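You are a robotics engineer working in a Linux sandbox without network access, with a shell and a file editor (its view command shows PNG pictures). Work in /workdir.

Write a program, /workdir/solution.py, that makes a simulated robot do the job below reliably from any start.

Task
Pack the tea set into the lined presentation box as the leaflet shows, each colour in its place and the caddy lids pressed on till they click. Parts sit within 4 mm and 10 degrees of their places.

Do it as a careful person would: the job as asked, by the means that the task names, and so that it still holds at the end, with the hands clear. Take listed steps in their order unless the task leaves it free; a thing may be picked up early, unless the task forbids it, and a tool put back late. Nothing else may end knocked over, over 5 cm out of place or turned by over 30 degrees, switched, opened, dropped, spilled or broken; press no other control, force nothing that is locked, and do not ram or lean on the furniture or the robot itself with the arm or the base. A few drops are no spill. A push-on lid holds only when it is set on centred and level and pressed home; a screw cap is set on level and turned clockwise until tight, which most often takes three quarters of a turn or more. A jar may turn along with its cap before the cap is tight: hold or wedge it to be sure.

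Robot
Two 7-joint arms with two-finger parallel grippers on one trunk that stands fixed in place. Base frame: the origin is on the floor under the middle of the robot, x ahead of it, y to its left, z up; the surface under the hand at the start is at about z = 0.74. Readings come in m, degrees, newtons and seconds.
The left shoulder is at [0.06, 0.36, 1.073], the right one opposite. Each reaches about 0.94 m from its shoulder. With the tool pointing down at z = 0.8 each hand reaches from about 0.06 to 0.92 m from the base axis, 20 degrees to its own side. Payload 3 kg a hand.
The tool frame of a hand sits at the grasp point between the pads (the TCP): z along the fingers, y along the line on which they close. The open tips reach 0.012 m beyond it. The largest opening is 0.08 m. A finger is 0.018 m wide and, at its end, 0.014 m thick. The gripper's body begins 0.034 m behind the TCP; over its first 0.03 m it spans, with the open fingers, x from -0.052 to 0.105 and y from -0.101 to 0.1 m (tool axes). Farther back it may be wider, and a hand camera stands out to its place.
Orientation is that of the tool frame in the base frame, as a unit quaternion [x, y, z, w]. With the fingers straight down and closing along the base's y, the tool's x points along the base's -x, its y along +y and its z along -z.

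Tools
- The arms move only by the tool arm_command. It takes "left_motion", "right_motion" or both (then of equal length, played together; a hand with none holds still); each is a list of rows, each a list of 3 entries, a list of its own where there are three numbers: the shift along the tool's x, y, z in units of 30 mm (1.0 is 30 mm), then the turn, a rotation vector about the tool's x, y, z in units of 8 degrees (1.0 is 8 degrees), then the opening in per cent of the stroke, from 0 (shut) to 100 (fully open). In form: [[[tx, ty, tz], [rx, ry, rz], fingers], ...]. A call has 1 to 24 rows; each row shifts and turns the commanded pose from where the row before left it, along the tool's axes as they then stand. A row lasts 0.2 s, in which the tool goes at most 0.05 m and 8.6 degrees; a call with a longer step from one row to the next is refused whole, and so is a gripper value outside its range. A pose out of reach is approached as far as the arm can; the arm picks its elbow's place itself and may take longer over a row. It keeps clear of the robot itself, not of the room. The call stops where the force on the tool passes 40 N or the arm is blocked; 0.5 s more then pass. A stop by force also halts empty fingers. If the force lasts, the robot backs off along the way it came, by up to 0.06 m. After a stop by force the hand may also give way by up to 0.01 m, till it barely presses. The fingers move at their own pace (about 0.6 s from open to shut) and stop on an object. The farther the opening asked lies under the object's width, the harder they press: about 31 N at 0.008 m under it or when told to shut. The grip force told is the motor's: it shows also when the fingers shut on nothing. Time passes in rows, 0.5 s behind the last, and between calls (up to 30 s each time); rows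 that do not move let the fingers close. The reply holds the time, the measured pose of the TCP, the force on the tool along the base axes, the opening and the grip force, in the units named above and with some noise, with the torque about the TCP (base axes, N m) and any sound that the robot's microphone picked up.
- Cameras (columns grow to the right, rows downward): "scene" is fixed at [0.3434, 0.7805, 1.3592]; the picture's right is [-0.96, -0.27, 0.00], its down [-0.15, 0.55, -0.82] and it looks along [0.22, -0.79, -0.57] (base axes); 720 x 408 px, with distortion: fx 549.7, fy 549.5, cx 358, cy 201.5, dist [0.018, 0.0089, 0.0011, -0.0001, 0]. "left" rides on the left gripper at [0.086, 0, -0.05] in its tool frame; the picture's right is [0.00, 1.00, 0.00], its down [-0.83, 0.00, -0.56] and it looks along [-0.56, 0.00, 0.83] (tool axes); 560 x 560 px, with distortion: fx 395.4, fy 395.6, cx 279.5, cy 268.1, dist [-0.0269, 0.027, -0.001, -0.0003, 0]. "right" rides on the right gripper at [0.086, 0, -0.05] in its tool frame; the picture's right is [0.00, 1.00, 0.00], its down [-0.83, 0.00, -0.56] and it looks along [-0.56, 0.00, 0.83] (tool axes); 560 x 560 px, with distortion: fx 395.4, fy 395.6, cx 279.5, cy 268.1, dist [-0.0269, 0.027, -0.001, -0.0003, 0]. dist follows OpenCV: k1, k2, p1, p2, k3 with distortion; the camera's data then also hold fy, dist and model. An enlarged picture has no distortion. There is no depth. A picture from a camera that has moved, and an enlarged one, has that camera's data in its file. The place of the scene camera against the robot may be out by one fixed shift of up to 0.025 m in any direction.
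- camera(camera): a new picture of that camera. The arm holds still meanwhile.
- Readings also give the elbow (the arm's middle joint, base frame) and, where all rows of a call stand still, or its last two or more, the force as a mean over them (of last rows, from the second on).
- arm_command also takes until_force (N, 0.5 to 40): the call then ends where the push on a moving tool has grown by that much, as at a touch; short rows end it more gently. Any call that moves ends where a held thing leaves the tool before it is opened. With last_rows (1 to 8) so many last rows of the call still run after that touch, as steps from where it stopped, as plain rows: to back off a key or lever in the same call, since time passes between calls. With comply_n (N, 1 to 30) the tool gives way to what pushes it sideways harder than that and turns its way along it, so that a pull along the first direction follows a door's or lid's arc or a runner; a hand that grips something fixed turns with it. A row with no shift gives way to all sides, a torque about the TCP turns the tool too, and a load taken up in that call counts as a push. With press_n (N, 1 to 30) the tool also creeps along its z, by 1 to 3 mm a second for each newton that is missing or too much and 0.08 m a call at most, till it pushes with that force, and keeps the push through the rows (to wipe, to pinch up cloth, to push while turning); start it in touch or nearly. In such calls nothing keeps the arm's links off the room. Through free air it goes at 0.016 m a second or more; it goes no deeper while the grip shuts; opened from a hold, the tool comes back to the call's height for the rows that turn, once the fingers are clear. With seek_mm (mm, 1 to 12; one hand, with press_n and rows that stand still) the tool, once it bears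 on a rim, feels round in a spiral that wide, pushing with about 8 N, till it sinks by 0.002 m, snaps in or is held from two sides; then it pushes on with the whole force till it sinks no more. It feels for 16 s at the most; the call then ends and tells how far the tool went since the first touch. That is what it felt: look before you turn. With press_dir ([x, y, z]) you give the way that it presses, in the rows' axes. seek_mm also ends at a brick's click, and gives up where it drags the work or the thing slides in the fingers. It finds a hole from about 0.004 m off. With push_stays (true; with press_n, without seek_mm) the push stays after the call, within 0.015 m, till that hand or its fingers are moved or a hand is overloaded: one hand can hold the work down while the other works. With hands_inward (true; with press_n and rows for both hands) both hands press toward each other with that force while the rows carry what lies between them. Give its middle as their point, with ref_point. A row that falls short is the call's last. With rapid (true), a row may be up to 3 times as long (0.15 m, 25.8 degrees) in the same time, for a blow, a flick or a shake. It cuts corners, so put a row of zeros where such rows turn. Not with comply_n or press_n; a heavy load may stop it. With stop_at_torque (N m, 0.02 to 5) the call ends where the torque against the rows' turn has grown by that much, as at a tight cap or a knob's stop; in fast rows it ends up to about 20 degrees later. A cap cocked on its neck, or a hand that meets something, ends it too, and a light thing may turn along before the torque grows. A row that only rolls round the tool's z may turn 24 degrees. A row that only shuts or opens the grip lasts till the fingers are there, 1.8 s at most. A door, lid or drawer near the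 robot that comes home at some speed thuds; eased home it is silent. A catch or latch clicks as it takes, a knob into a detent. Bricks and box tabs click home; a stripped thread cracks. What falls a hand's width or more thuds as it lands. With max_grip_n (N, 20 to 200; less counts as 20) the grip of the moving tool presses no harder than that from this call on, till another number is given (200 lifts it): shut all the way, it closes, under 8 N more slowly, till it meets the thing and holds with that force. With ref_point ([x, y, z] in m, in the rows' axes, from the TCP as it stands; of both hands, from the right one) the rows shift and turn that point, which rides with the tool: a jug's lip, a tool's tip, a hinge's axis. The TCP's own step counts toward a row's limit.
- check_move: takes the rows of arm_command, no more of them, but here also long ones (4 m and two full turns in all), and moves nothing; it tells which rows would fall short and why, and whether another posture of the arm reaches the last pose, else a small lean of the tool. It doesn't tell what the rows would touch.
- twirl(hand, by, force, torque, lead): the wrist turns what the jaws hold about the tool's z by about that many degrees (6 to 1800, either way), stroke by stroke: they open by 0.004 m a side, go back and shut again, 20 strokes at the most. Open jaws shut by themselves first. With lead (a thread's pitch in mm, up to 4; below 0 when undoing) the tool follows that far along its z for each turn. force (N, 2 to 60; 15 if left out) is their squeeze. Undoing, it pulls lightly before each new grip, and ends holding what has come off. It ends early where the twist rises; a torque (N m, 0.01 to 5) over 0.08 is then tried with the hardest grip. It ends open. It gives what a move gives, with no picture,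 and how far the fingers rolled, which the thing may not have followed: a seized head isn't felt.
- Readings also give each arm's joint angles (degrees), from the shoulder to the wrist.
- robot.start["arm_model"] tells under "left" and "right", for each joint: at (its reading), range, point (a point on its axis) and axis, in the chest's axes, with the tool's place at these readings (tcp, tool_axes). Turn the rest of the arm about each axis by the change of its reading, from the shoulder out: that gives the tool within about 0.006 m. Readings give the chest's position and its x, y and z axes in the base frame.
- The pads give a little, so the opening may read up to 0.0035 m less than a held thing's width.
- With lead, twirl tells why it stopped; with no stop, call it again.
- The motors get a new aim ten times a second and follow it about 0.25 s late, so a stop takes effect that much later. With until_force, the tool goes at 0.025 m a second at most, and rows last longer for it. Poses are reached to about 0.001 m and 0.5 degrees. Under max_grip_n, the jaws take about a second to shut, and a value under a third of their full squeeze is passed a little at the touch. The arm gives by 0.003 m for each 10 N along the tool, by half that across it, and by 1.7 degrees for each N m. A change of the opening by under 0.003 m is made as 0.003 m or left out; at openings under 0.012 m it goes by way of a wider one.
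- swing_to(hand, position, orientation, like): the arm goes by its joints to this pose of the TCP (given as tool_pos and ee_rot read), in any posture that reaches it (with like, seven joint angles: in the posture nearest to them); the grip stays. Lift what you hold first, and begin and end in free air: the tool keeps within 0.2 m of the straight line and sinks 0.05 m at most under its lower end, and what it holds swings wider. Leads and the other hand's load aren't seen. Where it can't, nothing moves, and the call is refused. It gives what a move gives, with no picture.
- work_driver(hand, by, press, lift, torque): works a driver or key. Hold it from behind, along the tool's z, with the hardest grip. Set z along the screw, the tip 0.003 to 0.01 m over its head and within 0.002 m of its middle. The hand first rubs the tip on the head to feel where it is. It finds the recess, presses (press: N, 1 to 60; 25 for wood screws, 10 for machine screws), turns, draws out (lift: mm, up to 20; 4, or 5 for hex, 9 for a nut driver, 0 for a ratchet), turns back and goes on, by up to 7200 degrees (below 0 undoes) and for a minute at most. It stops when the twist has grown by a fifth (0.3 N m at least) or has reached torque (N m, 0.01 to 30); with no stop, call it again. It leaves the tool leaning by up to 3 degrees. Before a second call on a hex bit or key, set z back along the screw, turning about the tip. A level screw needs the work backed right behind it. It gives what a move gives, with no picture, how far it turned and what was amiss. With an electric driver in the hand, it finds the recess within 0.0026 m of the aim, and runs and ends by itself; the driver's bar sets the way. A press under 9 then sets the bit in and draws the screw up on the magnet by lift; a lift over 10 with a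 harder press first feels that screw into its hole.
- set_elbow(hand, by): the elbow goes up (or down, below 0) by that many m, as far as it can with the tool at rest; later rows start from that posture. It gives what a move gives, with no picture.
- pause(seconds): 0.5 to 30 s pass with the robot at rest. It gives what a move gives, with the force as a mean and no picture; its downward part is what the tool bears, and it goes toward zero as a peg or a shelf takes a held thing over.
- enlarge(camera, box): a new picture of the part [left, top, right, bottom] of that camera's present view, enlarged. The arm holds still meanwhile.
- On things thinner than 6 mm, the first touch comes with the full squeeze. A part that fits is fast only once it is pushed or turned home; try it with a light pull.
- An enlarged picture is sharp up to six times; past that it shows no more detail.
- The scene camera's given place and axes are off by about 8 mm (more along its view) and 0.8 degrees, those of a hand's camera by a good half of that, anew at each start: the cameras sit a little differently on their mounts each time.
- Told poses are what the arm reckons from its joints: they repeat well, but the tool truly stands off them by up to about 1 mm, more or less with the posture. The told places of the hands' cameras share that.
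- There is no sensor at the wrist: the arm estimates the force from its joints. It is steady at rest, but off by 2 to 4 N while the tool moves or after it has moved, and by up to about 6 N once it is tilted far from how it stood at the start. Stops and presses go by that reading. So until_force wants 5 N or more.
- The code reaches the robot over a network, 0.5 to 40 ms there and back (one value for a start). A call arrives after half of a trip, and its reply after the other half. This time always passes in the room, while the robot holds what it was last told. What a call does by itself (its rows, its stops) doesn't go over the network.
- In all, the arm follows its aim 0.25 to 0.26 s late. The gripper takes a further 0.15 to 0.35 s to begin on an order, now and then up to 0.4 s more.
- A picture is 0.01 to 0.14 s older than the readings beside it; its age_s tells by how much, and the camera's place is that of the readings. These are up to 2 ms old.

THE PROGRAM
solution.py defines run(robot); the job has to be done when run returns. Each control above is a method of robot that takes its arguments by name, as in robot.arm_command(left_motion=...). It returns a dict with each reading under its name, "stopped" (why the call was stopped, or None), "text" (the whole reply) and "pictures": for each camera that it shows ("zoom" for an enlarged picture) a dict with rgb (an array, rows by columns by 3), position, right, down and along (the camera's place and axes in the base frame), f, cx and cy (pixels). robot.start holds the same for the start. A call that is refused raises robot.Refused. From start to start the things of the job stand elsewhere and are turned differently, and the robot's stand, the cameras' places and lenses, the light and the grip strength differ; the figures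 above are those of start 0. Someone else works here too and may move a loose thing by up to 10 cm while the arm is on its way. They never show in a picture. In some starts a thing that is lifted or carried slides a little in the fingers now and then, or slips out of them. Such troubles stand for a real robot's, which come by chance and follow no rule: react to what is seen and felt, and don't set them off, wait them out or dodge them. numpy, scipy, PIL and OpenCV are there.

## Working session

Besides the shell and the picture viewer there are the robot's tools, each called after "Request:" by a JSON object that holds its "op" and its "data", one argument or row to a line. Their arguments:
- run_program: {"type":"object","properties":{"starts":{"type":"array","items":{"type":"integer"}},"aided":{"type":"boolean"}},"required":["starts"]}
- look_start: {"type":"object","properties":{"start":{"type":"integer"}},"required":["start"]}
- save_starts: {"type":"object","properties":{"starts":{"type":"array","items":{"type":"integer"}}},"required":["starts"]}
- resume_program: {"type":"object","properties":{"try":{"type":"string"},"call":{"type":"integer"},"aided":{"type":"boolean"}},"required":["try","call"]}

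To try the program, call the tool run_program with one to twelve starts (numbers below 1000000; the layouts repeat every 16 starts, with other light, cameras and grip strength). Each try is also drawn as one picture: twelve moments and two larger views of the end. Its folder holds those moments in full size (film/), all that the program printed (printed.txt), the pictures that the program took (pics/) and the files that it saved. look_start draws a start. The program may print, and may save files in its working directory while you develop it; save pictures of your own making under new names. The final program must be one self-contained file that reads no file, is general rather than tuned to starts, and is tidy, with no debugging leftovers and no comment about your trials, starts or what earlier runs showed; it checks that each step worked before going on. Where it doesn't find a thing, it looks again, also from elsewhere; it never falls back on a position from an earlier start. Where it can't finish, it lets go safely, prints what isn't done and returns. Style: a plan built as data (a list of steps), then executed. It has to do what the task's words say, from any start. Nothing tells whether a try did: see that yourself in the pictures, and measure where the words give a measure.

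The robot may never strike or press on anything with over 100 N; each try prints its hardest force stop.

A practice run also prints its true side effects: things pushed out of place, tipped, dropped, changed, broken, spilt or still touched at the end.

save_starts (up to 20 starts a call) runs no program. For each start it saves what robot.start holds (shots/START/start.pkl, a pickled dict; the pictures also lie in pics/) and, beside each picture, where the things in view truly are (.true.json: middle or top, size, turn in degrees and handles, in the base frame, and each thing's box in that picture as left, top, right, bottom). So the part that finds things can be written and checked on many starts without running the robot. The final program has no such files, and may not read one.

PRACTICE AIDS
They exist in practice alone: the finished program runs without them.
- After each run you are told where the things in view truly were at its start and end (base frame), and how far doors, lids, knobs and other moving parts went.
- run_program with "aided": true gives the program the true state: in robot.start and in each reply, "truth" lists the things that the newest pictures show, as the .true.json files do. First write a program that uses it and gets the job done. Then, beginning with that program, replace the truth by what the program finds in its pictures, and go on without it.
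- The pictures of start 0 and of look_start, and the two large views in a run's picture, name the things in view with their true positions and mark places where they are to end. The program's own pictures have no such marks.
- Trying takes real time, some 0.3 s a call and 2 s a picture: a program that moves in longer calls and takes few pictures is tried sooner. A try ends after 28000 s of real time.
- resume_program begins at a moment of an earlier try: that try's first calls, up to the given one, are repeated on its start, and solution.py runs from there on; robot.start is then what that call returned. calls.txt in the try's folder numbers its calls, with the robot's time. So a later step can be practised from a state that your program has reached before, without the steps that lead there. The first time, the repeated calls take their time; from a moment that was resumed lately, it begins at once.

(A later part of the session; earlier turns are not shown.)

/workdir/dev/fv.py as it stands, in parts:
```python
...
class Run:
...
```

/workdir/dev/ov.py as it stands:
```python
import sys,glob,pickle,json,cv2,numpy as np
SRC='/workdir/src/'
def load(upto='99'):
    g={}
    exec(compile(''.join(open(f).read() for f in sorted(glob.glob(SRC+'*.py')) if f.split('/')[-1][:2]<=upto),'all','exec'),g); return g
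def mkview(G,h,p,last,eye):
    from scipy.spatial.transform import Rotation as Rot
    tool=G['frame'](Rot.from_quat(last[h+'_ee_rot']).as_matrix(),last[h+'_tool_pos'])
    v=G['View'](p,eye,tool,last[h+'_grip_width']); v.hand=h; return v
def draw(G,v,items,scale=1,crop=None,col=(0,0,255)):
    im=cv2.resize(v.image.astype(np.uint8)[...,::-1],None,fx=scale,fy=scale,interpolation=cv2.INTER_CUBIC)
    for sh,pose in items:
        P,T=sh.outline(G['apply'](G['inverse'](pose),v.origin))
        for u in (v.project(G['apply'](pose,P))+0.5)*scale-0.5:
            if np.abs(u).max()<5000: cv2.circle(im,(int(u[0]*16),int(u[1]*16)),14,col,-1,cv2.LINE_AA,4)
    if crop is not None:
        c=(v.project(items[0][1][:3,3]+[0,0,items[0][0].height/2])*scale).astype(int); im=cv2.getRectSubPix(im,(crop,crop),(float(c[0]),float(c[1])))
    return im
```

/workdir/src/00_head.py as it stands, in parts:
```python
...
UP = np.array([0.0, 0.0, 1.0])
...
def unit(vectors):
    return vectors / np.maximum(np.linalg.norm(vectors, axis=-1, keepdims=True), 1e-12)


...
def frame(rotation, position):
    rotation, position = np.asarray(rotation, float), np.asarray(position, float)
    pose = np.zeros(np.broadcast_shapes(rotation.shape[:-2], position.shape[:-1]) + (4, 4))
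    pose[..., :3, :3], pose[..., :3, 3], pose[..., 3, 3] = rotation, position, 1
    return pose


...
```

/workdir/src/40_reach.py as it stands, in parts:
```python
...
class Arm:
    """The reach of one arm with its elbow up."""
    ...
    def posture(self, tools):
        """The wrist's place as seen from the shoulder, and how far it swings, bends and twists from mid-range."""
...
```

```bash
cd /workdir/runs; sed -n '215,235p;254,266p;384,392p;473,484p;520,545p' 014_start19/log.txt | cut -c1-175
```

```text
 164  326.9       fit CADDY_LID pic [164] score 0.82 seen 0.64 held d[-0.0, -0.4, 0.7] r[-0.0, -0.7, -0.0]
 164  326.9       fit CADDY_LID pic [164] score 0.81 seen 0.64 held d[-0.2, -0.4, 0.9] r[-0.0, -1.0, 0.0]
 164  326.9       fit CADDY_LID pic [164] score 0.81 seen 0.64 held d[-0.2, -0.4, 0.8] r[0.0, -1.0, -0.0]
 164  326.9       fit CADDY pic [164] score 0.91 seen 0.58 d[0.2, -1.0, -0.1] r[0.0, 0.0, 0.0]
 164  326.9   seat price 0.0 open 58.2 drop 0.0
 165  328.8     r feel n6  z 85.4 err [-0.2, -0.0, 0.1] 0.2deg w 44.6 F [-2.6, -0.4, 2.9] q 
 166  330.9     r feel n8  z 73.1 err [0.4, 0.9, 2.3] 0.3deg w 44.6 F [-0.8, -1.8, 5.2] q 
 167  333.8     r feel n12  z 72.4 err [0.7, 0.5, 10.3] 0.4deg w 44.6 F [-7.0, 0.3, 20.7] q 
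 168  337.2    TEXT stopped in row 15 (right hand): the force on the tool passed its limit at 42 N (the readings are from after the stop); the commanded pose is now the measur
 168  337.2     r feel n16 STOP z 73.0 err [1.4, 1.2, 15.6] 0.5deg w 44.6 F [-4.7, -0.8, 8.4] q 
 169  338.7     r move n5  z 105.0 err [0.2, -0.3, -2.3] 0.1deg w 44.6 F [0.2, -1.1, 0.4] q 
 169  338.7   seat price 0.0 open 58.2 drop 0.0
 170  339.8     r move n3  z 107.2 err [0.1, 0.1, -0.1] 0.4deg w 44.6 F [-0.4, -1.1, -0.2] q 
 171  339.8       fit CADDY_LID pic [171] score 0.81 seen 0.63 held d[0.0, 0.2, -0.1] r[0.0, -0.4, 0.0]
 171  339.8       fit CADDY_LID pic [171] score 0.81 seen 0.63 held d[-0.0, 0.2, -0.0] r[0.0, -0.6, 0.0]
 171  339.8       fit CADDY_LID pic [171] score 0.81 seen 0.63 held d[0.0, 0.2, -0.1] r[0.0, -0.6, -0.0]
 171  339.8       fit CADDY pic [171] score 0.89 seen 0.57 d[0.2, 0.2, 0.0] r[0.0, 0.0, 0.0]
 171  339.8   seat price 0.0 open 58.2 drop 0.0
 172  341.6     r feel n6  z 85.9 err [0.5, 0.5, 0.7] 0.2deg w 44.6 F [-1.3, -0.4, 2.4] q 
 173  343.9     r feel n9  z 73.0 err [0.0, 0.6, 2.3] 0.3deg w 44.6 F [-2.6, 0.2, 6.3] q 
 174  346.9     r feel n12  z 72.2 err [0.9, 0.3, 10.2] 0.3deg w 44.6 F [-7.2, -1.0, 22.9] q 
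 186  367.7     r feel n10  z 18.4 err [0.2, 0.3, -0.6] 0.4deg w 64.8 F [-0.2, 0.4, 2.7] q 
 187  369.6     r move n1  z 18.4 err [0.0, 0.0, 0.0] 0.0deg w 44.6 F [-0.2, 0.4, 2.7] q 
 188  371.1     r move n5  z 48.7 err [-0.4, -0.1, 0.3] 0.0deg w 44.6 F [-1.3, -1.4, -1.1] q 
 188  371.1   seat price 0.6 open 58.2 drop 0.0
 189  373.4     r move n9  z 108.6 err [-1.2, 0.3, 0.7] 0.2deg w 44.6 F [-3.4, -0.4, -0.4] q [10.0, 43.0, 6.0, 89.0, -6.0, 48.0, -51.0]
 190  373.4       fit CADDY_LID pic [190] score 0.90 seen 0.64 held d[-0.4, -0.0, -0.5] r[0.0, -0.4, 0.0]
 190  373.4       fit CADDY pic [190] score 0.90 seen 0.61 d[-0.1, 0.0, 0.0] r[0.0, 0.0, 0.0]
 190  373.4   seat price 0.0 open 58.2 drop 0.0
 191  375.2     r feel n6  z 85.3 err [0.6, -0.5, -0.1] 0.1deg w 44.6 F [-1.4, -0.6, 1.6] q 
 192  377.4     r feel n8  z 73.5 err [0.5, 0.4, 2.6] 0.2deg w 44.6 F [-1.8, -1.6, 6.3] q 
 193  380.3    TEXT heard: snap
 193  380.3     r feel n12  z 72.1 err [0.3, 0.6, 9.6] 0.2deg w 44.6 F [-5.7, -2.1, 21.8] q 
 194  382.2     r move n1  z 72.3 err [-0.2, -0.1, 0.2] 0.1deg w 58.6 F [-0.5, -1.3, 1.5] q 
 273  524.5       fit CUP pic [273] score 0.84 seen 0.79 held d[-0.4, -0.4, -0.1] r[0.0, -0.4, 0.0]
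 273  524.5       fit CUP pic [273] score 0.76 seen 0.77 held d[-0.4, -0.5, -0.6] r[0.0, 0.7, 0.0]
 273  524.5       fit BOX pic [273] score 0.99 seen 0.11 d[-0.0, 0.0, 0.3] r[0.0, 0.0, 0.0]
 273  524.5   seat price 0.7 open 54.0 drop 0.0
 274  526.4     l feel n6  z 59.7 err [-0.5, -0.8, 0.2] 0.2deg w 46.2 F [0.4, -1.0, 1.3] q 
 275  529.3     l feel n12  z 38.2 err [0.4, 0.6, 1.2] 0.2deg w 46.2 F [-0.4, 0.6, 2.5] q 
 276  530.7     l move n1  z 36.9 err [-0.2, -0.8, -1.3] 0.6deg w 54.2 F [-0.5, -0.4, -0.5] q 
 277  532.8     l move n8  z 106.7 err [-0.2, 0.8, -0.2] 0.0deg w 54.2 F [-1.2, -0.2, -0.7] q 
 278  532.8       fit CUP pic [278] score 0.97 seen 1.00 d[0.1, 1.0, -1.5] r[0.0, 0.0, 0.0]
 335  643.0 == CHOOSE scoop right RELAY price 24.9 [0.932, -0.372, 0.764] [195.0, -27.0, 6.0] open 80.0 rough 0.5s
 337  651.1     r move n31  z 94.0 err [1.3, 1.1, -0.4] 0.1deg w 79.7 F [-0.2, 0.9, -0.2] q [-18.0, 77.0, 36.0, 46.0, -44.0, 38.0, -182.0]
 338  651.1       fit SCOOP pic [338] score 0.91 seen 1.00 d[-0.0, -0.3, 0.0] r[0.0, 0.0, -0.1]
 338  651.1   final scoop right RELAY price 23.8 [0.932, -0.372, 0.764] [195.0, -27.0, 6.0] open 80.0 rough 0.4s
 339  653.9     r feel n10  z 51.3 err [-0.2, -0.1, 0.9] 0.2deg w 79.7 F [-0.8, -0.7, -0.3] q 
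 340  656.4     r feel n10  z 24.4 err [0.2, 0.1, -0.0] 0.3deg w 79.7 F [-1.7, 0.4, -0.2] q 
 341  658.2     r move n1  z 24.2 err [-0.1, 0.2, -0.2] 0.0deg w 0.0 F [-2.0, 1.0, -0.4] q 
 342  659.5     r move n1  z 24.2 err [-0.1, 0.0, 0.0] 0.0deg w 80.0 F [-2.1, 1.0, -0.4] q 
 342  659.5 !! TROUBLE the scoop was not gripped
 343  662.0     r move n10  z 119.7 err [0.0, -0.5, -0.3] 0.0deg w 80.0 F [-0.9, 0.5, -0.9] q [-20.0, 75.0, 39.0, 49.0, -48.0, 40.0, -180.0]
 344  663.9     r move n7  z 243.8 err [-0.0, -0.4, 0.7] 0.3deg w 80.0 F [-0.6, 0.3, 0.4] q 
 345  663.9       fit BOX pic [345] score 0.00 seen 0.00 d[0.0, 0.0, 0.0] r[0.0, 0.0, 0.0]
 392  765.1       fit STRAINER pic [388, 390, 392] score 0.93 seen 3.00 d[-0.4, 1.4, -0.6] r[0.0, 0.0, 0.0]
 392  765.1       fit POT_LID pic [388, 390, 392] score 0.71 seen 3.00 d[0.3, -0.7, -0.4] r[0.0, 0.0, -5.0]
 392  765.1       fit CADDY_LID pic [388, 390, 392] score 0.69 seen 2.61 d[-1.7, 0.3, -1.8] r[0.0, 0.0, 0.0]
 392  765.1       fit CADDY_LID pic [388, 390, 392] score 0.73 seen 2.62 d[0.0, -0.1, -1.4] r[0.0, 0.0, 0.0]
 392  765.1       fit CUP pic [388, 390, 392] score 0.80 seen 2.76 d[-1.4, -0.1, -1.1] r[0.0, 0.0, 0.0]
 392  765.1       fit CUP pic [388, 390, 392] score 0.96 seen 3.00 d[-0.1, 0.4, 0.0] r[0.0, 0.0, 0.0]
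 392  765.1       fit CUP pic [388, 390, 392] score 0.92 seen 3.00 d[-0.2, 0.3, -0.8] r[0.0, 0.0, 0.0]
 392  765.1       fit CUP pic [388, 390, 392] score 0.79 seen 3.00 d[-1.5, -0.4, -0.7] r[0.0, 0.0, 0.0]
 392  765.1       fit CUP pic [388, 390, 392] score 0.94 seen 3.00 d[-0.6, -0.1, -0.5] r[0.0, 0.0, 0.0]
 392  765.1       fit CUP pic [388, 390, 392] score 0.80 seen 3.00 d[-0.1, 0.1, -4.2] r[0.0, 0.0, 0.0]
 394  777.9     r move n25  z 242.4 err [-0.0, 0.0, -0.9] 0.3deg w 80.0 F [-0.4, 1.9, -0.1] q [-103.0, -41.0, 117.0, 95.0, 41.0, 88.0, 5.0]
 396  781.1     r move n13  z 243.4 err [0.3, -0.0, 0.1] 0.2deg w 80.0 F [-3.1, -0.6, 0.6] q [-99.0, -37.0, 122.0, 99.0, 16.0, 74.0, -57.0]
 398  784.6     r move n15  z 243.3 err [-0.3, 0.1, 0.2] 0.3deg w 80.0 F [-0.2, -0.5, -1.5] q [-88.0, -17.0, 122.0, 128.0, -19.0, 26.0, -113.0]
 399  784.6       fit BOX pic [395, 397, 399] score 0.99 seen 0.69 d[0.0, 0.1, -0.2] r[0.0, 0.0, -0.0]
 399  784.6       fit CUP pic [395, 397, 399] score 0.77 seen 3.00 d[-0.5, -1.2, -0.7] r[0.0, 0.0, 0.0]
 399  784.6       fit CUP pic [395, 397, 399] score 0.77 seen 3.00 d[0.1, -0.0, 0.0] r[0.0, 0.0, 0.0]
 399  784.6 !! TROUBLE the black cup does not sit right
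 399  784.6       fit COASTER pic [388, 390, 392] score 0.80 seen 3.00 d[-0.1, -0.0, 0.1] r[0.0, 0.0, 0.3]
 399  784.6       fit COASTER pic [388, 390, 392] score 0.82 seen 3.00 d[-0.3, -0.3, 1.4] r[0.0, 0.0, -0.4]
 399  784.6       fit COASTER pic [388, 390, 392] score 0.79 seen 2.99 d[0.3, 0.2, -0.1] r[0.0, 0.0, 0.3]
 399  784.6       fit COASTER pic [388, 390, 392] score 0.85 seen 2.90 d[0.2, -0.7, -1.1] r[0.0, 0.0, 0.0]
 401  822.7     r move n35  z 243.5 err [-0.4, 0.5, 0.2] 0.3deg w 80.0 F [-0.5, -0.3, -0.2] q [-105.0, -38.0, 122.0, 95.0, 38.0, 86.0, 7.0]
 403  825.9     r move n13  z 243.1 err [0.3, -0.1, -0.2] 0.2deg w 80.0 F [-1.2, -0.6, 0.3] q [-103.0, -34.0, 127.0, 99.0, 12.0, 73.0, -54.0]
 405  829.5     r move n15  z 243.3 err [0.1, 0.4, 0.2] 0.1deg w 80.0 F [-0.8, -1.2, -0.7] q [-96.0, -14.0, 129.0, 127.0, -25.0, 27.0, -108.0]
 406  829.5       fit BOX pic [402, 404, 406] score 0.94 seen 0.84 d[-0.1, -0.1, -0.1] r[0.0, 0.0, 0.0]
 406  829.5       fit SCOOP pic [402, 404, 406] score 0.61 seen 2.69 d[-1.2, 0.0, 0.0] r[0.0, 0.0, 0.0]
```

```bash
cd /workdir/runs; grep -n "TROUBLE\|TEXT\|REFUSED\|CHOOSE\|EARLY\|STOCK\|END" 014_start28/log.txt | cut -c1-130 | head -60
```

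```text
15:  27   38.6 STOCK 21s table 0.74 lost [] box [0.6311, 0.0005, 0.74]
16:  27   38.6 == CHOOSE pitcher right direct price 1.0 [0.786, -0.146, 0.78] [137.0, -0.0, 0.0] open 68.0  0.0s
34:  40   83.2 == CHOOSE teapot left direct price 1.5 [0.794, 0.197, 0.768] [27.0, -0.0, 0.0] open 79.2  0.1s
54:  56  115.0 == CHOOSE strainer left direct price 2.9 [0.797, -0.003, 0.763] [-210.0, -14.0, 0.0] open 74.0  0.2s
74:  71  144.6 == CHOOSE pot lid left direct price 1.6 [0.813, 0.121, 0.768] [-25.0, -0.0, 0.0] open 26.5  0.0s
95:  85  170.2 == CHOOSE red caddy left direct price 1.2 [0.42, -0.009, 0.782] [40.0, -0.0, 0.0] open 64.0  0.0s
113:  98  193.6 == CHOOSE green caddy right direct price 1.4 [0.412, -0.317, 0.783] [0.0, -7.0, 0.0] open 64.0  0.0s
132: 112  219.6 == CHOOSE red lid right direct price 1.5 [0.455, -0.232, 0.76] [50.0, -7.0, 0.0] open 64.2  0.0s
150: 126  248.2 STOCK 0s table 0.74 lost [] box [0.6306, 0.0004, 0.7402]
161: 133  264.3 STOCK 0s table 0.74 lost [] box [0.6308, 0.0004, 0.7402]
174: 140  280.4 STOCK 0s table 0.74 lost [] box [0.6306, 0.0005, 0.7403]
185: 147  296.4 STOCK 0s table 0.74 lost [] box [0.6306, 0.0003, 0.7402]
196: 154  312.5 STOCK 0s table 0.74 lost [] box [0.6306, 0.0005, 0.7403]
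198: 154  312.5 !! TROUBLE the red lid did not go in
207: 160  323.0 == CHOOSE red lid right direct price 0.8 [0.42, -0.045, 0.76] [50.0, -7.0, 0.0] open 64.2  0.0s
225: 174  349.6 STOCK 1s table 0.74 lost ['red lid'] box [0.6306, 0.0005, 0.7401]
236: 181  365.3 STOCK 1s table 0.74 lost ['red lid'] box [0.6307, 0.0002, 0.7403]
247: 188  381.4 STOCK 1s table 0.74 lost ['red lid'] box [0.6307, 0.0004, 0.7402]
258: 195  397.3 STOCK 1s table 0.74 lost ['red lid'] box [0.6307, 0.0005, 0.7404]
268: 201  413.8    TEXT heard: snap | stopped in row 16 (right hand): the force on the tool passed its limit at 42 N (the readings
273: 204  417.1 == CHOOSE green lid right direct price 0.8 [0.534, -0.245, 0.759] [190.0, -0.0, 0.0] open 64.2  0.0s
291: 216  441.8    TEXT stopped in row 16 (right hand): the force on the tool passed its limit at 40 N (the readings are from afte
323: 235  474.4 !! TROUBLE the green lid did not go in
341: 250  497.8 == CHOOSE green lid right direct price 0.4 [0.533, -0.245, 0.759] [190.0, -0.0, 0.0] open 64.2  0.0s
344: 252  499.3 !! TROUBLE the green lid is not where it was
355: 260  514.5 STOCK 0s table 0.74 lost [] box [0.6308, 0.0008, 0.7409]
356: 260  514.5 == CHOOSE green lid right direct price 0.5 [0.521, -0.248, 0.759] [190.0, -0.0, 0.0] open 64.2  0.0s
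359: 262  518.0 !! TROUBLE the green lid is not where it was
370: 270  533.2 STOCK 1s table 0.74 lost ['green lid'] box [0.631, 0.0007, 0.7408]
397: 298  577.7 STOCK 3s table 0.74 lost ['green lid'] box [0.6313, 0.0014, 0.7403]
398: 298  577.7 !! TROUBLE the green lid was not found
408: 305  593.6 STOCK 1s table 0.74 lost ['green lid'] box [0.6311, 0.0008, 0.7407]
435: 333  638.0 STOCK 4s table 0.74 lost ['green lid'] box [0.6312, 0.0015, 0.7401]
436: 333  638.0 !! TROUBLE the green lid was not found
437: 333  638.0 == CHOOSE green cup left direct price 3.2 [0.589, 0.322, 0.768] [70.0, -0.0, 0.0] open 66.0  0.1s
458: 348  673.3 == CHOOSE white cup left direct price 1.4 [0.502, 0.268, 0.768] [-40.0, -0.0, 0.0] open 66.0  0.1s
476: 361  696.3 == CHOOSE yellow cup left direct price 1.2 [0.46, 0.075, 0.77] [50.0, -0.0, 0.0] open 66.0  0.1s
494: 374  717.5 == CHOOSE blue cup left direct price 1.2 [0.584, 0.232, 0.768] [40.0, -0.0, 0.0] open 66.0  0.1s
512: 387  738.0 == CHOOSE black cup left direct price 1.3 [0.672, 0.236, 0.768] [50.0, -0.0, 0.0] open 66.0  0.4s
532: 400  761.3 == CHOOSE pink cup left RELAY price 17.9 [0.906, 0.321, 0.765] [-132.0, -24.0, 6.0] open 80.0 rough 0.5s
545: 412  791.4 == CHOOSE pink cup left direct price 1.1 [0.765, 0.27, 0.77] [-70.0, -0.0, 0.0] open 66.0  0.1s
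566: 426  814.4 == CHOOSE scoop right direct price 2.6 [0.784, -0.29, 0.763] [18.0, -0.0, 0.0] open 30.0  0.1s
585: 440  841.0 == CHOOSE coaster 2 right direct price 5.3 [0.645, -0.315, 0.797] [166.0, -0.0, 0.0] open 10.6  0.3s
615: 460  875.8 == CHOOSE coaster 1 right direct price 5.1 [0.639, -0.34, 0.802] [166.0, -0.0, 0.0] open 17.0  0.2s
633: 473  899.1 == CHOOSE coaster 3 right direct price 5.3 [0.651, -0.291, 0.795] [76.0, -0.0, 0.0] open 70.0  0.1s
651: 486  923.0 == CHOOSE coaster 4 right direct price 2.2 [0.657, -0.267, 0.797] [166.0, -0.0, 0.0] open 17.0  0.1s
674: 507  961.9 STOCK 1s table 0.74 lost [] box [0.6311, 0.0015, 0.7406]
685: 515  979.2 !! TROUBLE the green caddy does not sit right
703: 522  997.0 STOCK 1s table 0.74 lost ['green caddy', 'green lid'] box [0.6314, 0.0006, 0.7408]
719: 550 1041.8 STOCK 2s table 0.74 lost ['green lid'] box [0.6316, 0.0011, 0.7405]
720: 550 1041.8 == CHOOSE green caddy right direct price 1.2 [0.522, -0.247, 0.782] [170.0, -0.0, 0.0] open 64.0  0.0s
723: 552 1046.5 !! TROUBLE the green caddy is not where it was
728: 559 1059.6 STOCK 1s table 0.74 lost ['green caddy', 'green lid'] box [0.6313, 0.0006, 0.7408]
744: 587 1104.3 STOCK 3s table 0.74 lost ['green lid'] box [0.6315, 0.0011, 0.7403]
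745: 587 1104.3 == CHOOSE green caddy right direct price 1.2 [0.522, -0.247, 0.782] [170.0, -0.0, 0.0] open 64.0  0.0s
748: 589 1109.5 !! TROUBLE the green caddy is not where it was
753: 596 1122.6 STOCK 1s table 0.74 lost ['green caddy'] box [0.631, 0.0007, 0.7411]
770: 624 1167.2 STOCK 1s table 0.74 lost [] box [0.6317, 0.0011, 0.7405]
771: 624 1167.2 == CHOOSE green caddy right direct price 1.2 [0.522, -0.247, 0.782] [170.0, -0.0, 0.0] open 64.0  0.0s
774: 626 1171.1 !! TROUBLE the green caddy is not where it was
```

```bash
cd /workdir/runs; sed -n '133,146p;259,296p;533,544p' 014_start28/log.txt | cut -c1-150; cd ../dev; python3 fv.py 014_start28 120:CADDY 198:CADDY 212:CADDY 219 252 && cp a.png b.png && python3 fv.py 014_start19 126 338 && python3 -c "
import cv2,numpy as np,glob
from fv import Run
R=Run('014_start19'); calls=[i for i,l in enumerate(R.log) if l[0]=='camera']
k=calls.index(345); im=cv2.resize(cv2.imread(R.files[k]),(420,420))
a=cv2.imread('a.png'); b=cv2.imread('b.png'); print(a.shape,b.shape)
a=np.hstack([a[:,:840],im,0*im]); cv2.imwrite('c.png',cv2.resize(np.vstack([b,a]),None,fx=.75,fy=.75,interpolation=cv2.INTER_AREA))"
```

```text
 113  222.3     r move n8  z 89.2 err [-0.1, -0.8, -0.8] 0.4deg w 64.4 F [4.1, -0.6, 1.1] q 
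 114  222.3       fit CADDY_LID pic [114] score 0.96 seen 1.00 d[-0.2, 0.3, 0.0] r[0.0, 0.0, 0.0]
 114  222.3   final red lid right direct price 0.8 [0.455, -0.232, 0.76] [50.0, -7.0, 0.0] open 64.2  0.1s
 115  224.9     r feel n10  z 45.3 err [-0.1, 0.2, -0.7] 0.3deg w 64.4 F [2.3, -0.8, 1.8] q 
 116  227.4     r feel n10  z 20.5 err [0.5, -0.0, 0.5] 0.3deg w 64.4 F [1.5, 0.0, 1.1] q 
 117  229.0     r move n1  z 20.6 err [0.0, -0.1, 0.1] 0.0deg w 44.4 F [1.4, 0.0, 0.9] q 
 118  230.6     r move n5  z 50.4 err [-0.5, -0.3, -0.2] 0.0deg w 44.4 F [1.1, -1.3, -1.1] q 
 118  230.6   seat price 1.4 open 58.2 drop 0.0
 120  237.4     r move n29  z 109.7 err [0.5, -0.5, 0.2] 0.3deg w 44.4 F [3.3, -1.1, 0.0] q [10.0, 75.0, 58.0, 56.0, -62.0, 67.0, -152.0]
 121  237.4       fit CADDY_LID pic [121] score 0.80 seen 0.64 held d[1.4, 0.1, -0.8] r[0.0, -0.8, -0.0]
 121  237.4       fit CADDY_LID pic [121] score 0.87 seen 0.65 held d[0.8, 0.1, -0.3] r[-0.0, 0.0, 0.0]
 121  237.4       fit CADDY pic [121] score 0.95 seen 0.52 d[0.8, 0.2, -0.6] r[0.0, 0.0, 0.0]
 123  245.0     r move n32  z 243.4 err [0.2, 0.5, 0.1] 0.2deg w 44.4 F [2.0, -1.1, -0.7] q [-2.0, 43.0, 45.0, 79.0, -17.0, 84.0, 43.0]
 125  248.2     r move n13  z 242.9 err [0.6, -0.0, -0.4] 0.3deg w 44.4 F [0.6, -0.6, 0.4] q [-0.0, 44.0, 50.0, 80.0, -42.0, 89.0, -22.0]
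 195  397.3   seat price 1.0 open 58.2 drop 0.0
 195  397.3   seat price 1.0 open 58.2 drop 0.0
 196  402.9     r move n21  z 107.8 err [-0.9, -0.1, -0.3] 0.4deg w 44.5 F [2.0, -2.0, 1.2] q [6.0, 84.0, 75.0, 57.0, -81.0, 75.0, -143.0]
 197  402.9       fit CADDY_LID pic [197] score 0.92 seen 0.64 held d[-0.2, -0.2, 0.0] r[-0.0, -0.7, 0.0]
 197  402.9       fit CADDY pic [197] score 0.96 seen 0.55 d[0.2, 0.3, -0.7] r[0.0, 0.0, 0.0]
 197  402.9   seat price 0.2 open 58.2 drop 0.0
 198  404.7     r feel n6  z 86.3 err [-0.3, 0.1, 0.9] 0.4deg w 44.5 F [-0.2, -0.8, -0.2] q 
 199  407.4     r feel n9 STOP z 74.0 err [0.2, 0.3, 3.1] 0.2deg w 44.5 F [1.4, -2.0, 2.7] q 
 200  410.3     r feel n12  z 73.3 err [0.6, 0.6, 10.3] 0.3deg w 44.5 F [-5.7, -5.6, 18.8] q 
 201  413.8    TEXT heard: snap | stopped in row 16 (right hand): the force on the tool passed its limit at 42 N (the readings are from after the stop
 201  413.8     r feel n16 STOP z 69.7 err [0.6, 1.0, 11.4] 0.2deg w 45.2 F [2.3, -1.5, -1.6] q 
 202  414.9     r move n1  z 70.7 err [0.4, -0.1, 1.0] 0.0deg w 58.3 F [2.8, -1.2, 0.2] q 
 203  417.1     r move n8  z 140.8 err [-0.3, 0.0, 0.1] 0.0deg w 58.3 F [2.4, -0.6, -3.8] q 
 204  417.1       fit CADDY_LID pic [204] score 0.81 seen 1.00 d[0.4, -1.0, -0.3] r[0.0, 0.0, 0.0]
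 204  417.1 == CHOOSE green lid right direct price 0.8 [0.534, -0.245, 0.759] [190.0, -0.0, 0.0] open 64.2  0.0s
 205  420.0     r move n12  z 87.7 err [0.3, -0.1, -1.3] 0.4deg w 64.3 F [3.8, 0.9, 0.9] q [-65.0, 63.0, 76.0, 133.0, -78.0, 62.0, -129.0]
 206  420.0       fit CADDY_LID pic [206] score 0.88 seen 1.00 d[-1.1, -0.1, 0.0] r[0.0, 0.0, 0.0]
 206  420.0   final green lid right direct price 0.0 [0.533, -0.245, 0.759] [190.0, -0.0, 0.0] open 64.2  0.1s
 207  422.6     r feel n10  z 45.0 err [1.0, -0.3, 0.0] 0.3deg w 64.3 F [1.3, -3.0, 2.3] q 
 208  425.2     r feel n10  z 19.6 err [-0.6, 0.4, 0.6] 0.4deg w 64.3 F [2.6, 0.2, 2.6] q 
 209  426.8     r move n1  z 19.7 err [0.1, -0.1, 0.1] 0.0deg w 44.5 F [2.4, 0.5, 2.4] q 
 210  428.3     r move n5  z 48.9 err [-0.1, -0.3, -0.8] 0.0deg w 44.5 F [2.1, -0.1, -0.1] q 
 210  428.3   seat price 0.7 open 58.2 drop 0.0
 211  431.2     r move n12  z 108.4 err [-0.1, -0.1, -0.0] 0.1deg w 44.5 F [1.8, -1.8, -2.6] q [-32.0, 68.0, 68.0, 93.0, -68.0, 69.0, -87.0]
 212  431.2       fit CADDY_LID pic [212] score 0.85 seen 0.63 held d[-0.4, -0.5, 0.4] r[0.0, -0.6, -0.0]
 212  431.2       fit CADDY_LID pic [212] score 0.85 seen 0.64 held d[-1.0, -0.4, 1.0] r[-0.0, -1.4, -0.0]
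 212  431.2       fit CADDY_LID pic [212] score 0.87 seen 0.64 held d[-0.9, -0.5, 0.9] r[0.0, -1.2, -0.0]
 212  431.2       fit CADDY pic [212] score 0.97 seen 0.64 d[0.3, -0.5, -0.5] r[0.0, 0.0, 0.0]
 212  431.2   seat price 0.0 open 58.2 drop 0.0
 213  433.1     r feel n6  z 86.1 err [0.3, 0.7, -0.2] 0.1deg w 44.5 F [2.3, -0.3, 0.6] q 
 214  435.3     r feel n8 STOP z 76.9 err [0.6, -0.1, 5.1] 0.1deg w 44.5 F [2.4, -1.1, 3.2] q 
 215  438.2     r feel n12  z 75.6 err [0.1, 0.5, 9.7] 0.3deg w 44.5 F [0.9, -1.3, 16.9] q 
 216  441.8    TEXT stopped in row 16 (right hand): the force on the tool passed its limit at 40 N (the readings are from after the stop); the command
 216  441.8     r feel n16 STOP z 72.5 err [2.2, -0.7, 11.9] 0.3deg w 44.9 F [2.9, 0.9, 3.1] q 
 217  443.3     r move n5  z 106.5 err [0.0, 0.4, -1.8] 0.2deg w 44.7 F [2.7, -0.1, -3.5] q 
 217  443.3   seat price 0.0 open 58.2 drop 0.0
 218  444.4     r move n3  z 108.8 err [-0.3, -0.0, 0.5] 0.1deg w 44.7 F [2.7, -0.7, -0.1] q 
 219  444.4       fit CADDY_LID pic [219] score 0.54 seen 0.64 held d[-2.3, -0.9, -0.5] r[-0.0, 3.0, -0.0]
 402  770.0     l move n34  z 92.2 err [0.6, -1.0, -2.4] 0.5deg w 80.1 F [2.8, 1.6, -0.3] q [-154.0, -77.0, 135.0, 50.0, 34.0, 46.0, -134.0]
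 403  770.0       fit CUP pic [403] score 0.85 seen 1.00 d[-0.8, -0.9, 0.0] r[0.0, 0.0, 0.0]
 403  770.0   final pink cup left RELAY price 16.9 [0.906, 0.321, 0.765] [-132.0, -21.0, 6.0] open 80.0 rough 0.8s
 404  773.2     l feel n11  z 50.3 err [-0.0, 0.1, -0.4] 0.2deg w 80.1 F [0.6, 1.8, -2.0] q 
 405  775.7     l feel n10  z 25.5 err [-0.4, 0.1, 0.8] 0.4deg w 80.1 F [1.8, 0.0, -1.0] q 
 406  777.0     l move n1  z 27.3 err [0.3, -0.4, 1.8] 0.6deg w 5.3 F [2.1, -0.2, 1.5] q 
 407  778.5     l move n5  z 55.2 err [-0.3, 0.7, -2.1] 0.3deg w 5.3 F [1.1, 0.9, -2.8] q 
 408  783.6     l move n22  z 78.8 err [-0.1, -0.1, -0.9] 0.2deg w 5.3 F [2.6, 0.2, -1.2] q [-127.0, -72.0, 118.0, 78.0, 42.0, 70.0, -79.0]
 409  785.8     l feel n8  z 44.7 err [0.5, -0.2, 1.0] 0.2deg w 5.3 F [2.7, 0.1, -1.0] q 
 410  788.1     l feel n9 STOP z 31.1 err [0.4, 0.0, 6.4] 0.3deg w 5.3 F [3.0, 0.0, -1.5] q 
 411  789.3     l move n1  z 31.1 err [-0.8, 0.8, 0.0] 0.0deg w 17.2 F [2.3, -0.2, -2.0] q 
 412  791.4     l move n8  z 101.2 err [-0.2, 0.4, 0.1] 0.0deg w 17.2 F [2.7, 1.2, -1.5] q 
(420, 1680, 3) (420, 1680, 3)
```

View /workdir/dev/c.png

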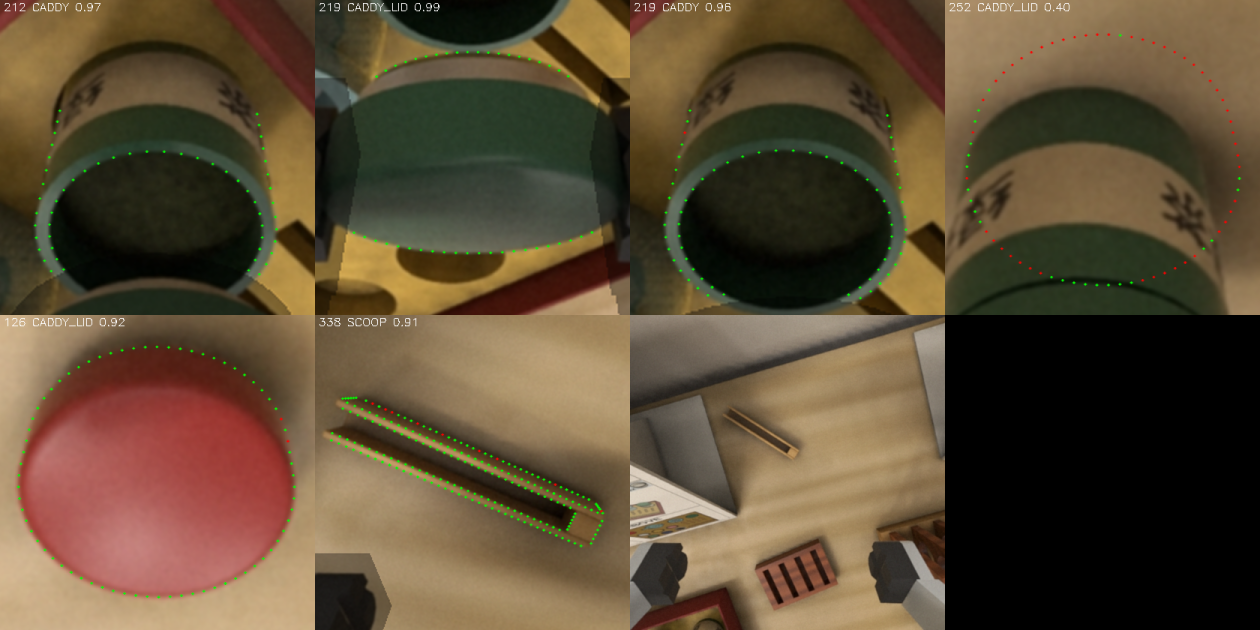

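```bash
cd /workdir/runs; sed -n '297,341p' 014_start28/log.txt | cut -c1-130; cd ../dev; cat > el.py <<'EOF'
import sys,pickle,numpy as np
from ov import *; G=load('70'); globals().update(G)
log=pickle.load(open('/workdir/runs/%s/rec.pkl'%sys.argv[1],'rb'))
for h,sg in (('left',1),('right',-1)):
    arm=Arm((.06,.36*sg,1.073)); out=[]; last=None
    for i,(n,kw,r) in enumerate(log):
        if n=='arm_command' and h+'_motion' in kw and 'refused' not in r:
            T=frame(Rotation.from_quat(r[h+'_ee_rot']).as_matrix(),r[h+'_tool_pos']); w=arm.posture(T)[0]; e=np.array(r[h+'_elbow'])-arm.shoulder
            a=unit(w); up=unit(UP-a*a[2]); side=np.cross(UP,a); sw=np.degrees(np.arctan2(e@unit(side),e@up))*sg
            if last is None or abs(sw-last)>12: out.append('%d:%.0f'%(i,sw)); last=sw
    print(h,' '.join(out))
EOF
python3 el.py 014_start28; python3 el.py 014_start19
```

```text
 219  444.4       fit CADDY_LID pic [219] score 0.99 seen 0.66 held d[-2.7, 0.2, -4.0] r[-0.0, 12.4, -0.0]
 219  444.4       fit CADDY pic [219] score 0.96 seen 0.77 d[0.9, -0.5, 0.1] r[0.0, 0.0, 0.0]
 219  444.4   seat price 0.4 open 58.2 drop 0.0
 219  444.4   seat price 0.4 open 58.2 drop 0.0
 220  445.8     r move n4  z 104.1 err [0.3, 0.7, 0.1] 0.2deg w 44.7 F [3.9, -2.9, 0.0] q 
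 221  445.8       fit CADDY_LID pic [221] score 0.91 seen 0.66 held d[-0.1, -0.1, -0.2] r[-0.0, 0.2, 0.0]
 221  445.8       fit CADDY pic [221] score 0.97 seen 0.98 d[0.2, -0.1, -0.1] r[0.0, 0.0, 0.0]
 221  445.8   seat price 0.0 open 58.2 drop 0.0
 222  447.6     r feel n6  z 81.5 err [-0.3, 0.2, -0.2] 0.3deg w 44.7 F [2.4, -2.7, 3.4] q 
 223  449.9     r feel n8 STOP z 72.7 err [-0.0, 0.4, 5.5] 0.2deg w 44.7 F [1.5, -1.8, 2.1] q 
 224  453.0     r feel n12 STOP z 72.6 err [0.3, 0.0, 10.9] 0.4deg w 44.9 F [0.4, -2.5, 4.3] q 
 225  456.7     r feel n16  z 71.7 err [0.2, 0.3, 14.1] 0.3deg w 44.7 F [-8.2, -3.4, 32.0] q 
 226  458.2     r move n5  z 88.4 err [-0.1, -1.6, -15.3] 0.9deg w 44.7 F [2.4, 0.1, -0.2] q 
 227  459.6     r move n4  z 103.6 err [0.1, 0.5, -0.1] 0.2deg w 44.7 F [1.8, -1.4, -2.0] q 
 227  459.6   seat price 0.0 open 58.2 drop 0.0
 228  460.7     r move n3  z 104.8 err [-0.2, -0.6, 0.4] 0.4deg w 44.7 F [2.6, -2.4, -0.1] q 
 229  460.7       fit CADDY_LID pic [229] score 0.97 seen 0.69 held d[-0.5, 0.3, -0.2] r[-0.0, 3.5, -0.0]
 229  460.7       fit CADDY pic [229] score 0.97 seen 1.00 d[-0.5, 0.3, 0.1] r[0.0, 0.0, 0.0]
 229  460.7   seat price 0.0 open 58.2 drop 0.0
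 230  462.7     r feel n7  z 81.9 err [-0.0, 0.6, 0.4] 0.3deg w 44.7 F [3.8, -1.1, 0.3] q 
 231  464.7     r feel n8 STOP z 72.8 err [-0.0, -0.1, 5.8] 0.1deg w 44.7 F [2.4, -0.6, 2.1] q 
 232  467.6     r feel n12  z 71.1 err [0.3, 1.0, 9.3] 0.4deg w 44.9 F [-1.0, -2.7, 19.2] q 
 233  471.4     r feel n16  z 59.7 err [1.6, -0.7, 3.6] 0.2deg w 45.6 F [-3.6, -1.8, 26.8] q 
 234  473.1     r move n6  z 90.1 err [-1.8, -0.3, -13.4] 0.3deg w 45.2 F [3.6, -1.5, -3.0] q 
 235  474.4     r move n4  z 103.5 err [0.5, -0.2, 0.0] 0.3deg w 45.2 F [1.8, -1.7, -0.5] q 
 235  474.4   seat price 0.0 open 58.2 drop 0.0
 235  474.4 !! TROUBLE the green lid did not go in
 236  474.4       fit CADDY_LID pic [236] score 0.56 seen 0.70 held d[-0.5, -0.2, -3.0] r[-0.0, -0.2, -0.0]
 236  474.4       fit CADDY_LID pic [236] score 0.67 seen 0.67 held d[7.6, 0.2, -9.0] r[0.0, 2.6, 0.0]
 236  474.4       fit CADDY_LID pic [236] score 0.65 seen 0.66 held d[10.3, 0.3, -11.3] r[-0.0, 2.4, -0.0]
 237  477.9     r move n14  z 57.4 err [-0.2, 0.7, -0.8] 0.4deg w 45.2 F [4.2, -1.3, 0.0] q [-57.0, 69.0, 73.0, 122.0, -66.0, 77.0
 238  479.3     r feel n8 STOP z 50.5 err [0.5, 0.3, 28.3] 0.1deg w 45.2 F [2.2, -0.6, 2.1] q 
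 239  481.0     r move n6  z 90.2 err [-0.4, 0.0, -0.3] 0.1deg w 45.2 F [1.5, -1.4, -2.5] q 
 240  482.6     r move n5  z 58.3 err [0.3, -0.3, 0.1] 0.4deg w 45.2 F [3.1, 0.2, -0.2] q 
 241  484.0     r feel n9 STOP z 50.5 err [-0.3, 0.1, 28.3] 0.3deg w 45.2 F [2.8, -2.8, 2.6] q 
 242  485.7     r move n6  z 90.7 err [-0.2, -0.3, 0.2] 0.1deg w 45.2 F [0.9, -1.8, -1.8] q 
 243  487.3     r move n5  z 58.2 err [-0.3, -0.3, -0.0] 0.2deg w 45.2 F [3.0, -1.1, 0.3] q 
 244  488.7     r feel n8 STOP z 50.2 err [0.1, 1.2, 28.0] 0.2deg w 45.2 F [5.8, -1.0, 1.3] q 
 245  490.4     r move n6  z 90.1 err [0.7, -1.2, -0.1] 0.1deg w 45.2 F [3.0, -2.1, -2.3] q 
 246  492.0     r move n5  z 58.3 err [-0.3, 0.4, 0.1] 0.1deg w 45.2 F [3.0, 0.5, 2.3] q 
 247  493.4     r feel n9 STOP z 50.4 err [0.5, -0.2, 28.2] 0.1deg w 45.2 F [3.0, -0.9, 1.1] q 
 248  494.6     r feel n20 STOP z 50.4 err [0.0, 0.2, 47.2] 0.1deg w 45.2 F [2.8, -2.5, 1.3] q 
 249  495.7     r move n1  z 50.3 err [0.0, 0.0, -0.1] 0.0deg w 51.3 F [2.6, -2.3, 0.9] q 
 250  497.8     r move n8  z 120.6 err [-1.0, -0.4, 0.3] 0.0deg w 51.3 F [1.7, -0.5, -0.9] q 
 250  497.8 == CHOOSE green lid right direct price 0.4 [0.533, -0.245, 0.759] [190.0, -0.0, 0.0] open 64.2  0.0s
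left 2:-2 10:16 14:-5 43:16 57:35 58:49 72:24 79:9 273:-4 281:16 285:-9 310:7 316:35 320:-29 336:-42 342:-27 355:-44 405:-58 427:-41 502:-54 506:-37 525:-56 533:-31 537:-53 562:-68 570:-44 574:-65 599:-80 607:-64 611:-76 642:-91 644:-75 679:-89 681:-73 710:-87 720:-72 742:-90 746:-76
right 1:8 28:21 41:-13 102:8 106:35 113:16 119:55 122:37 127:60 129:40 134:63 136:44 141:63 143:47 148:66 150:48 167:65 170:50 175:66 177:54 182:70 185:57 189:73 194:61 196:76 205:63 254:33 259:52 261:65 264:37 269:55 287:20 289:-15 299:-47 304:-19 307:-33 332:-19 334:-42 434:-29 477:-41 487:-27 500:-42 510:-54 514:-30 516:-43 521:-25 523:29 524:46 539:18 541:-14 578:18 584:50 590:13 595:42 613:19 615:-14 652:17 658:49 664:12 669:41 687:19 689:-14 704:4 706:28 709:46 724:18 726:-14 738:46
left 2:-2 10:16 14:-6 42:22 47:36 60:-12 83:21 89:45 212:26 257:41 270:27 279:-1 356:25 360:-17 376:39 378:-20
right 1:9 34:26 41:-10 61:24 62:39 68:14 82:0 104:24 111:1 117:20 127:3 128:-31 132:-10 134:3 287:18 302:5 315:18 337:43 340:71 343:44 344:30 346:-12 364:9 370:39 374:-34 385:-50 391:-22 393:-39 398:-16 401:-35 405:-13 409:-27 420:-52 424:-30 426:-51 431:-27 433:33 434:46
```

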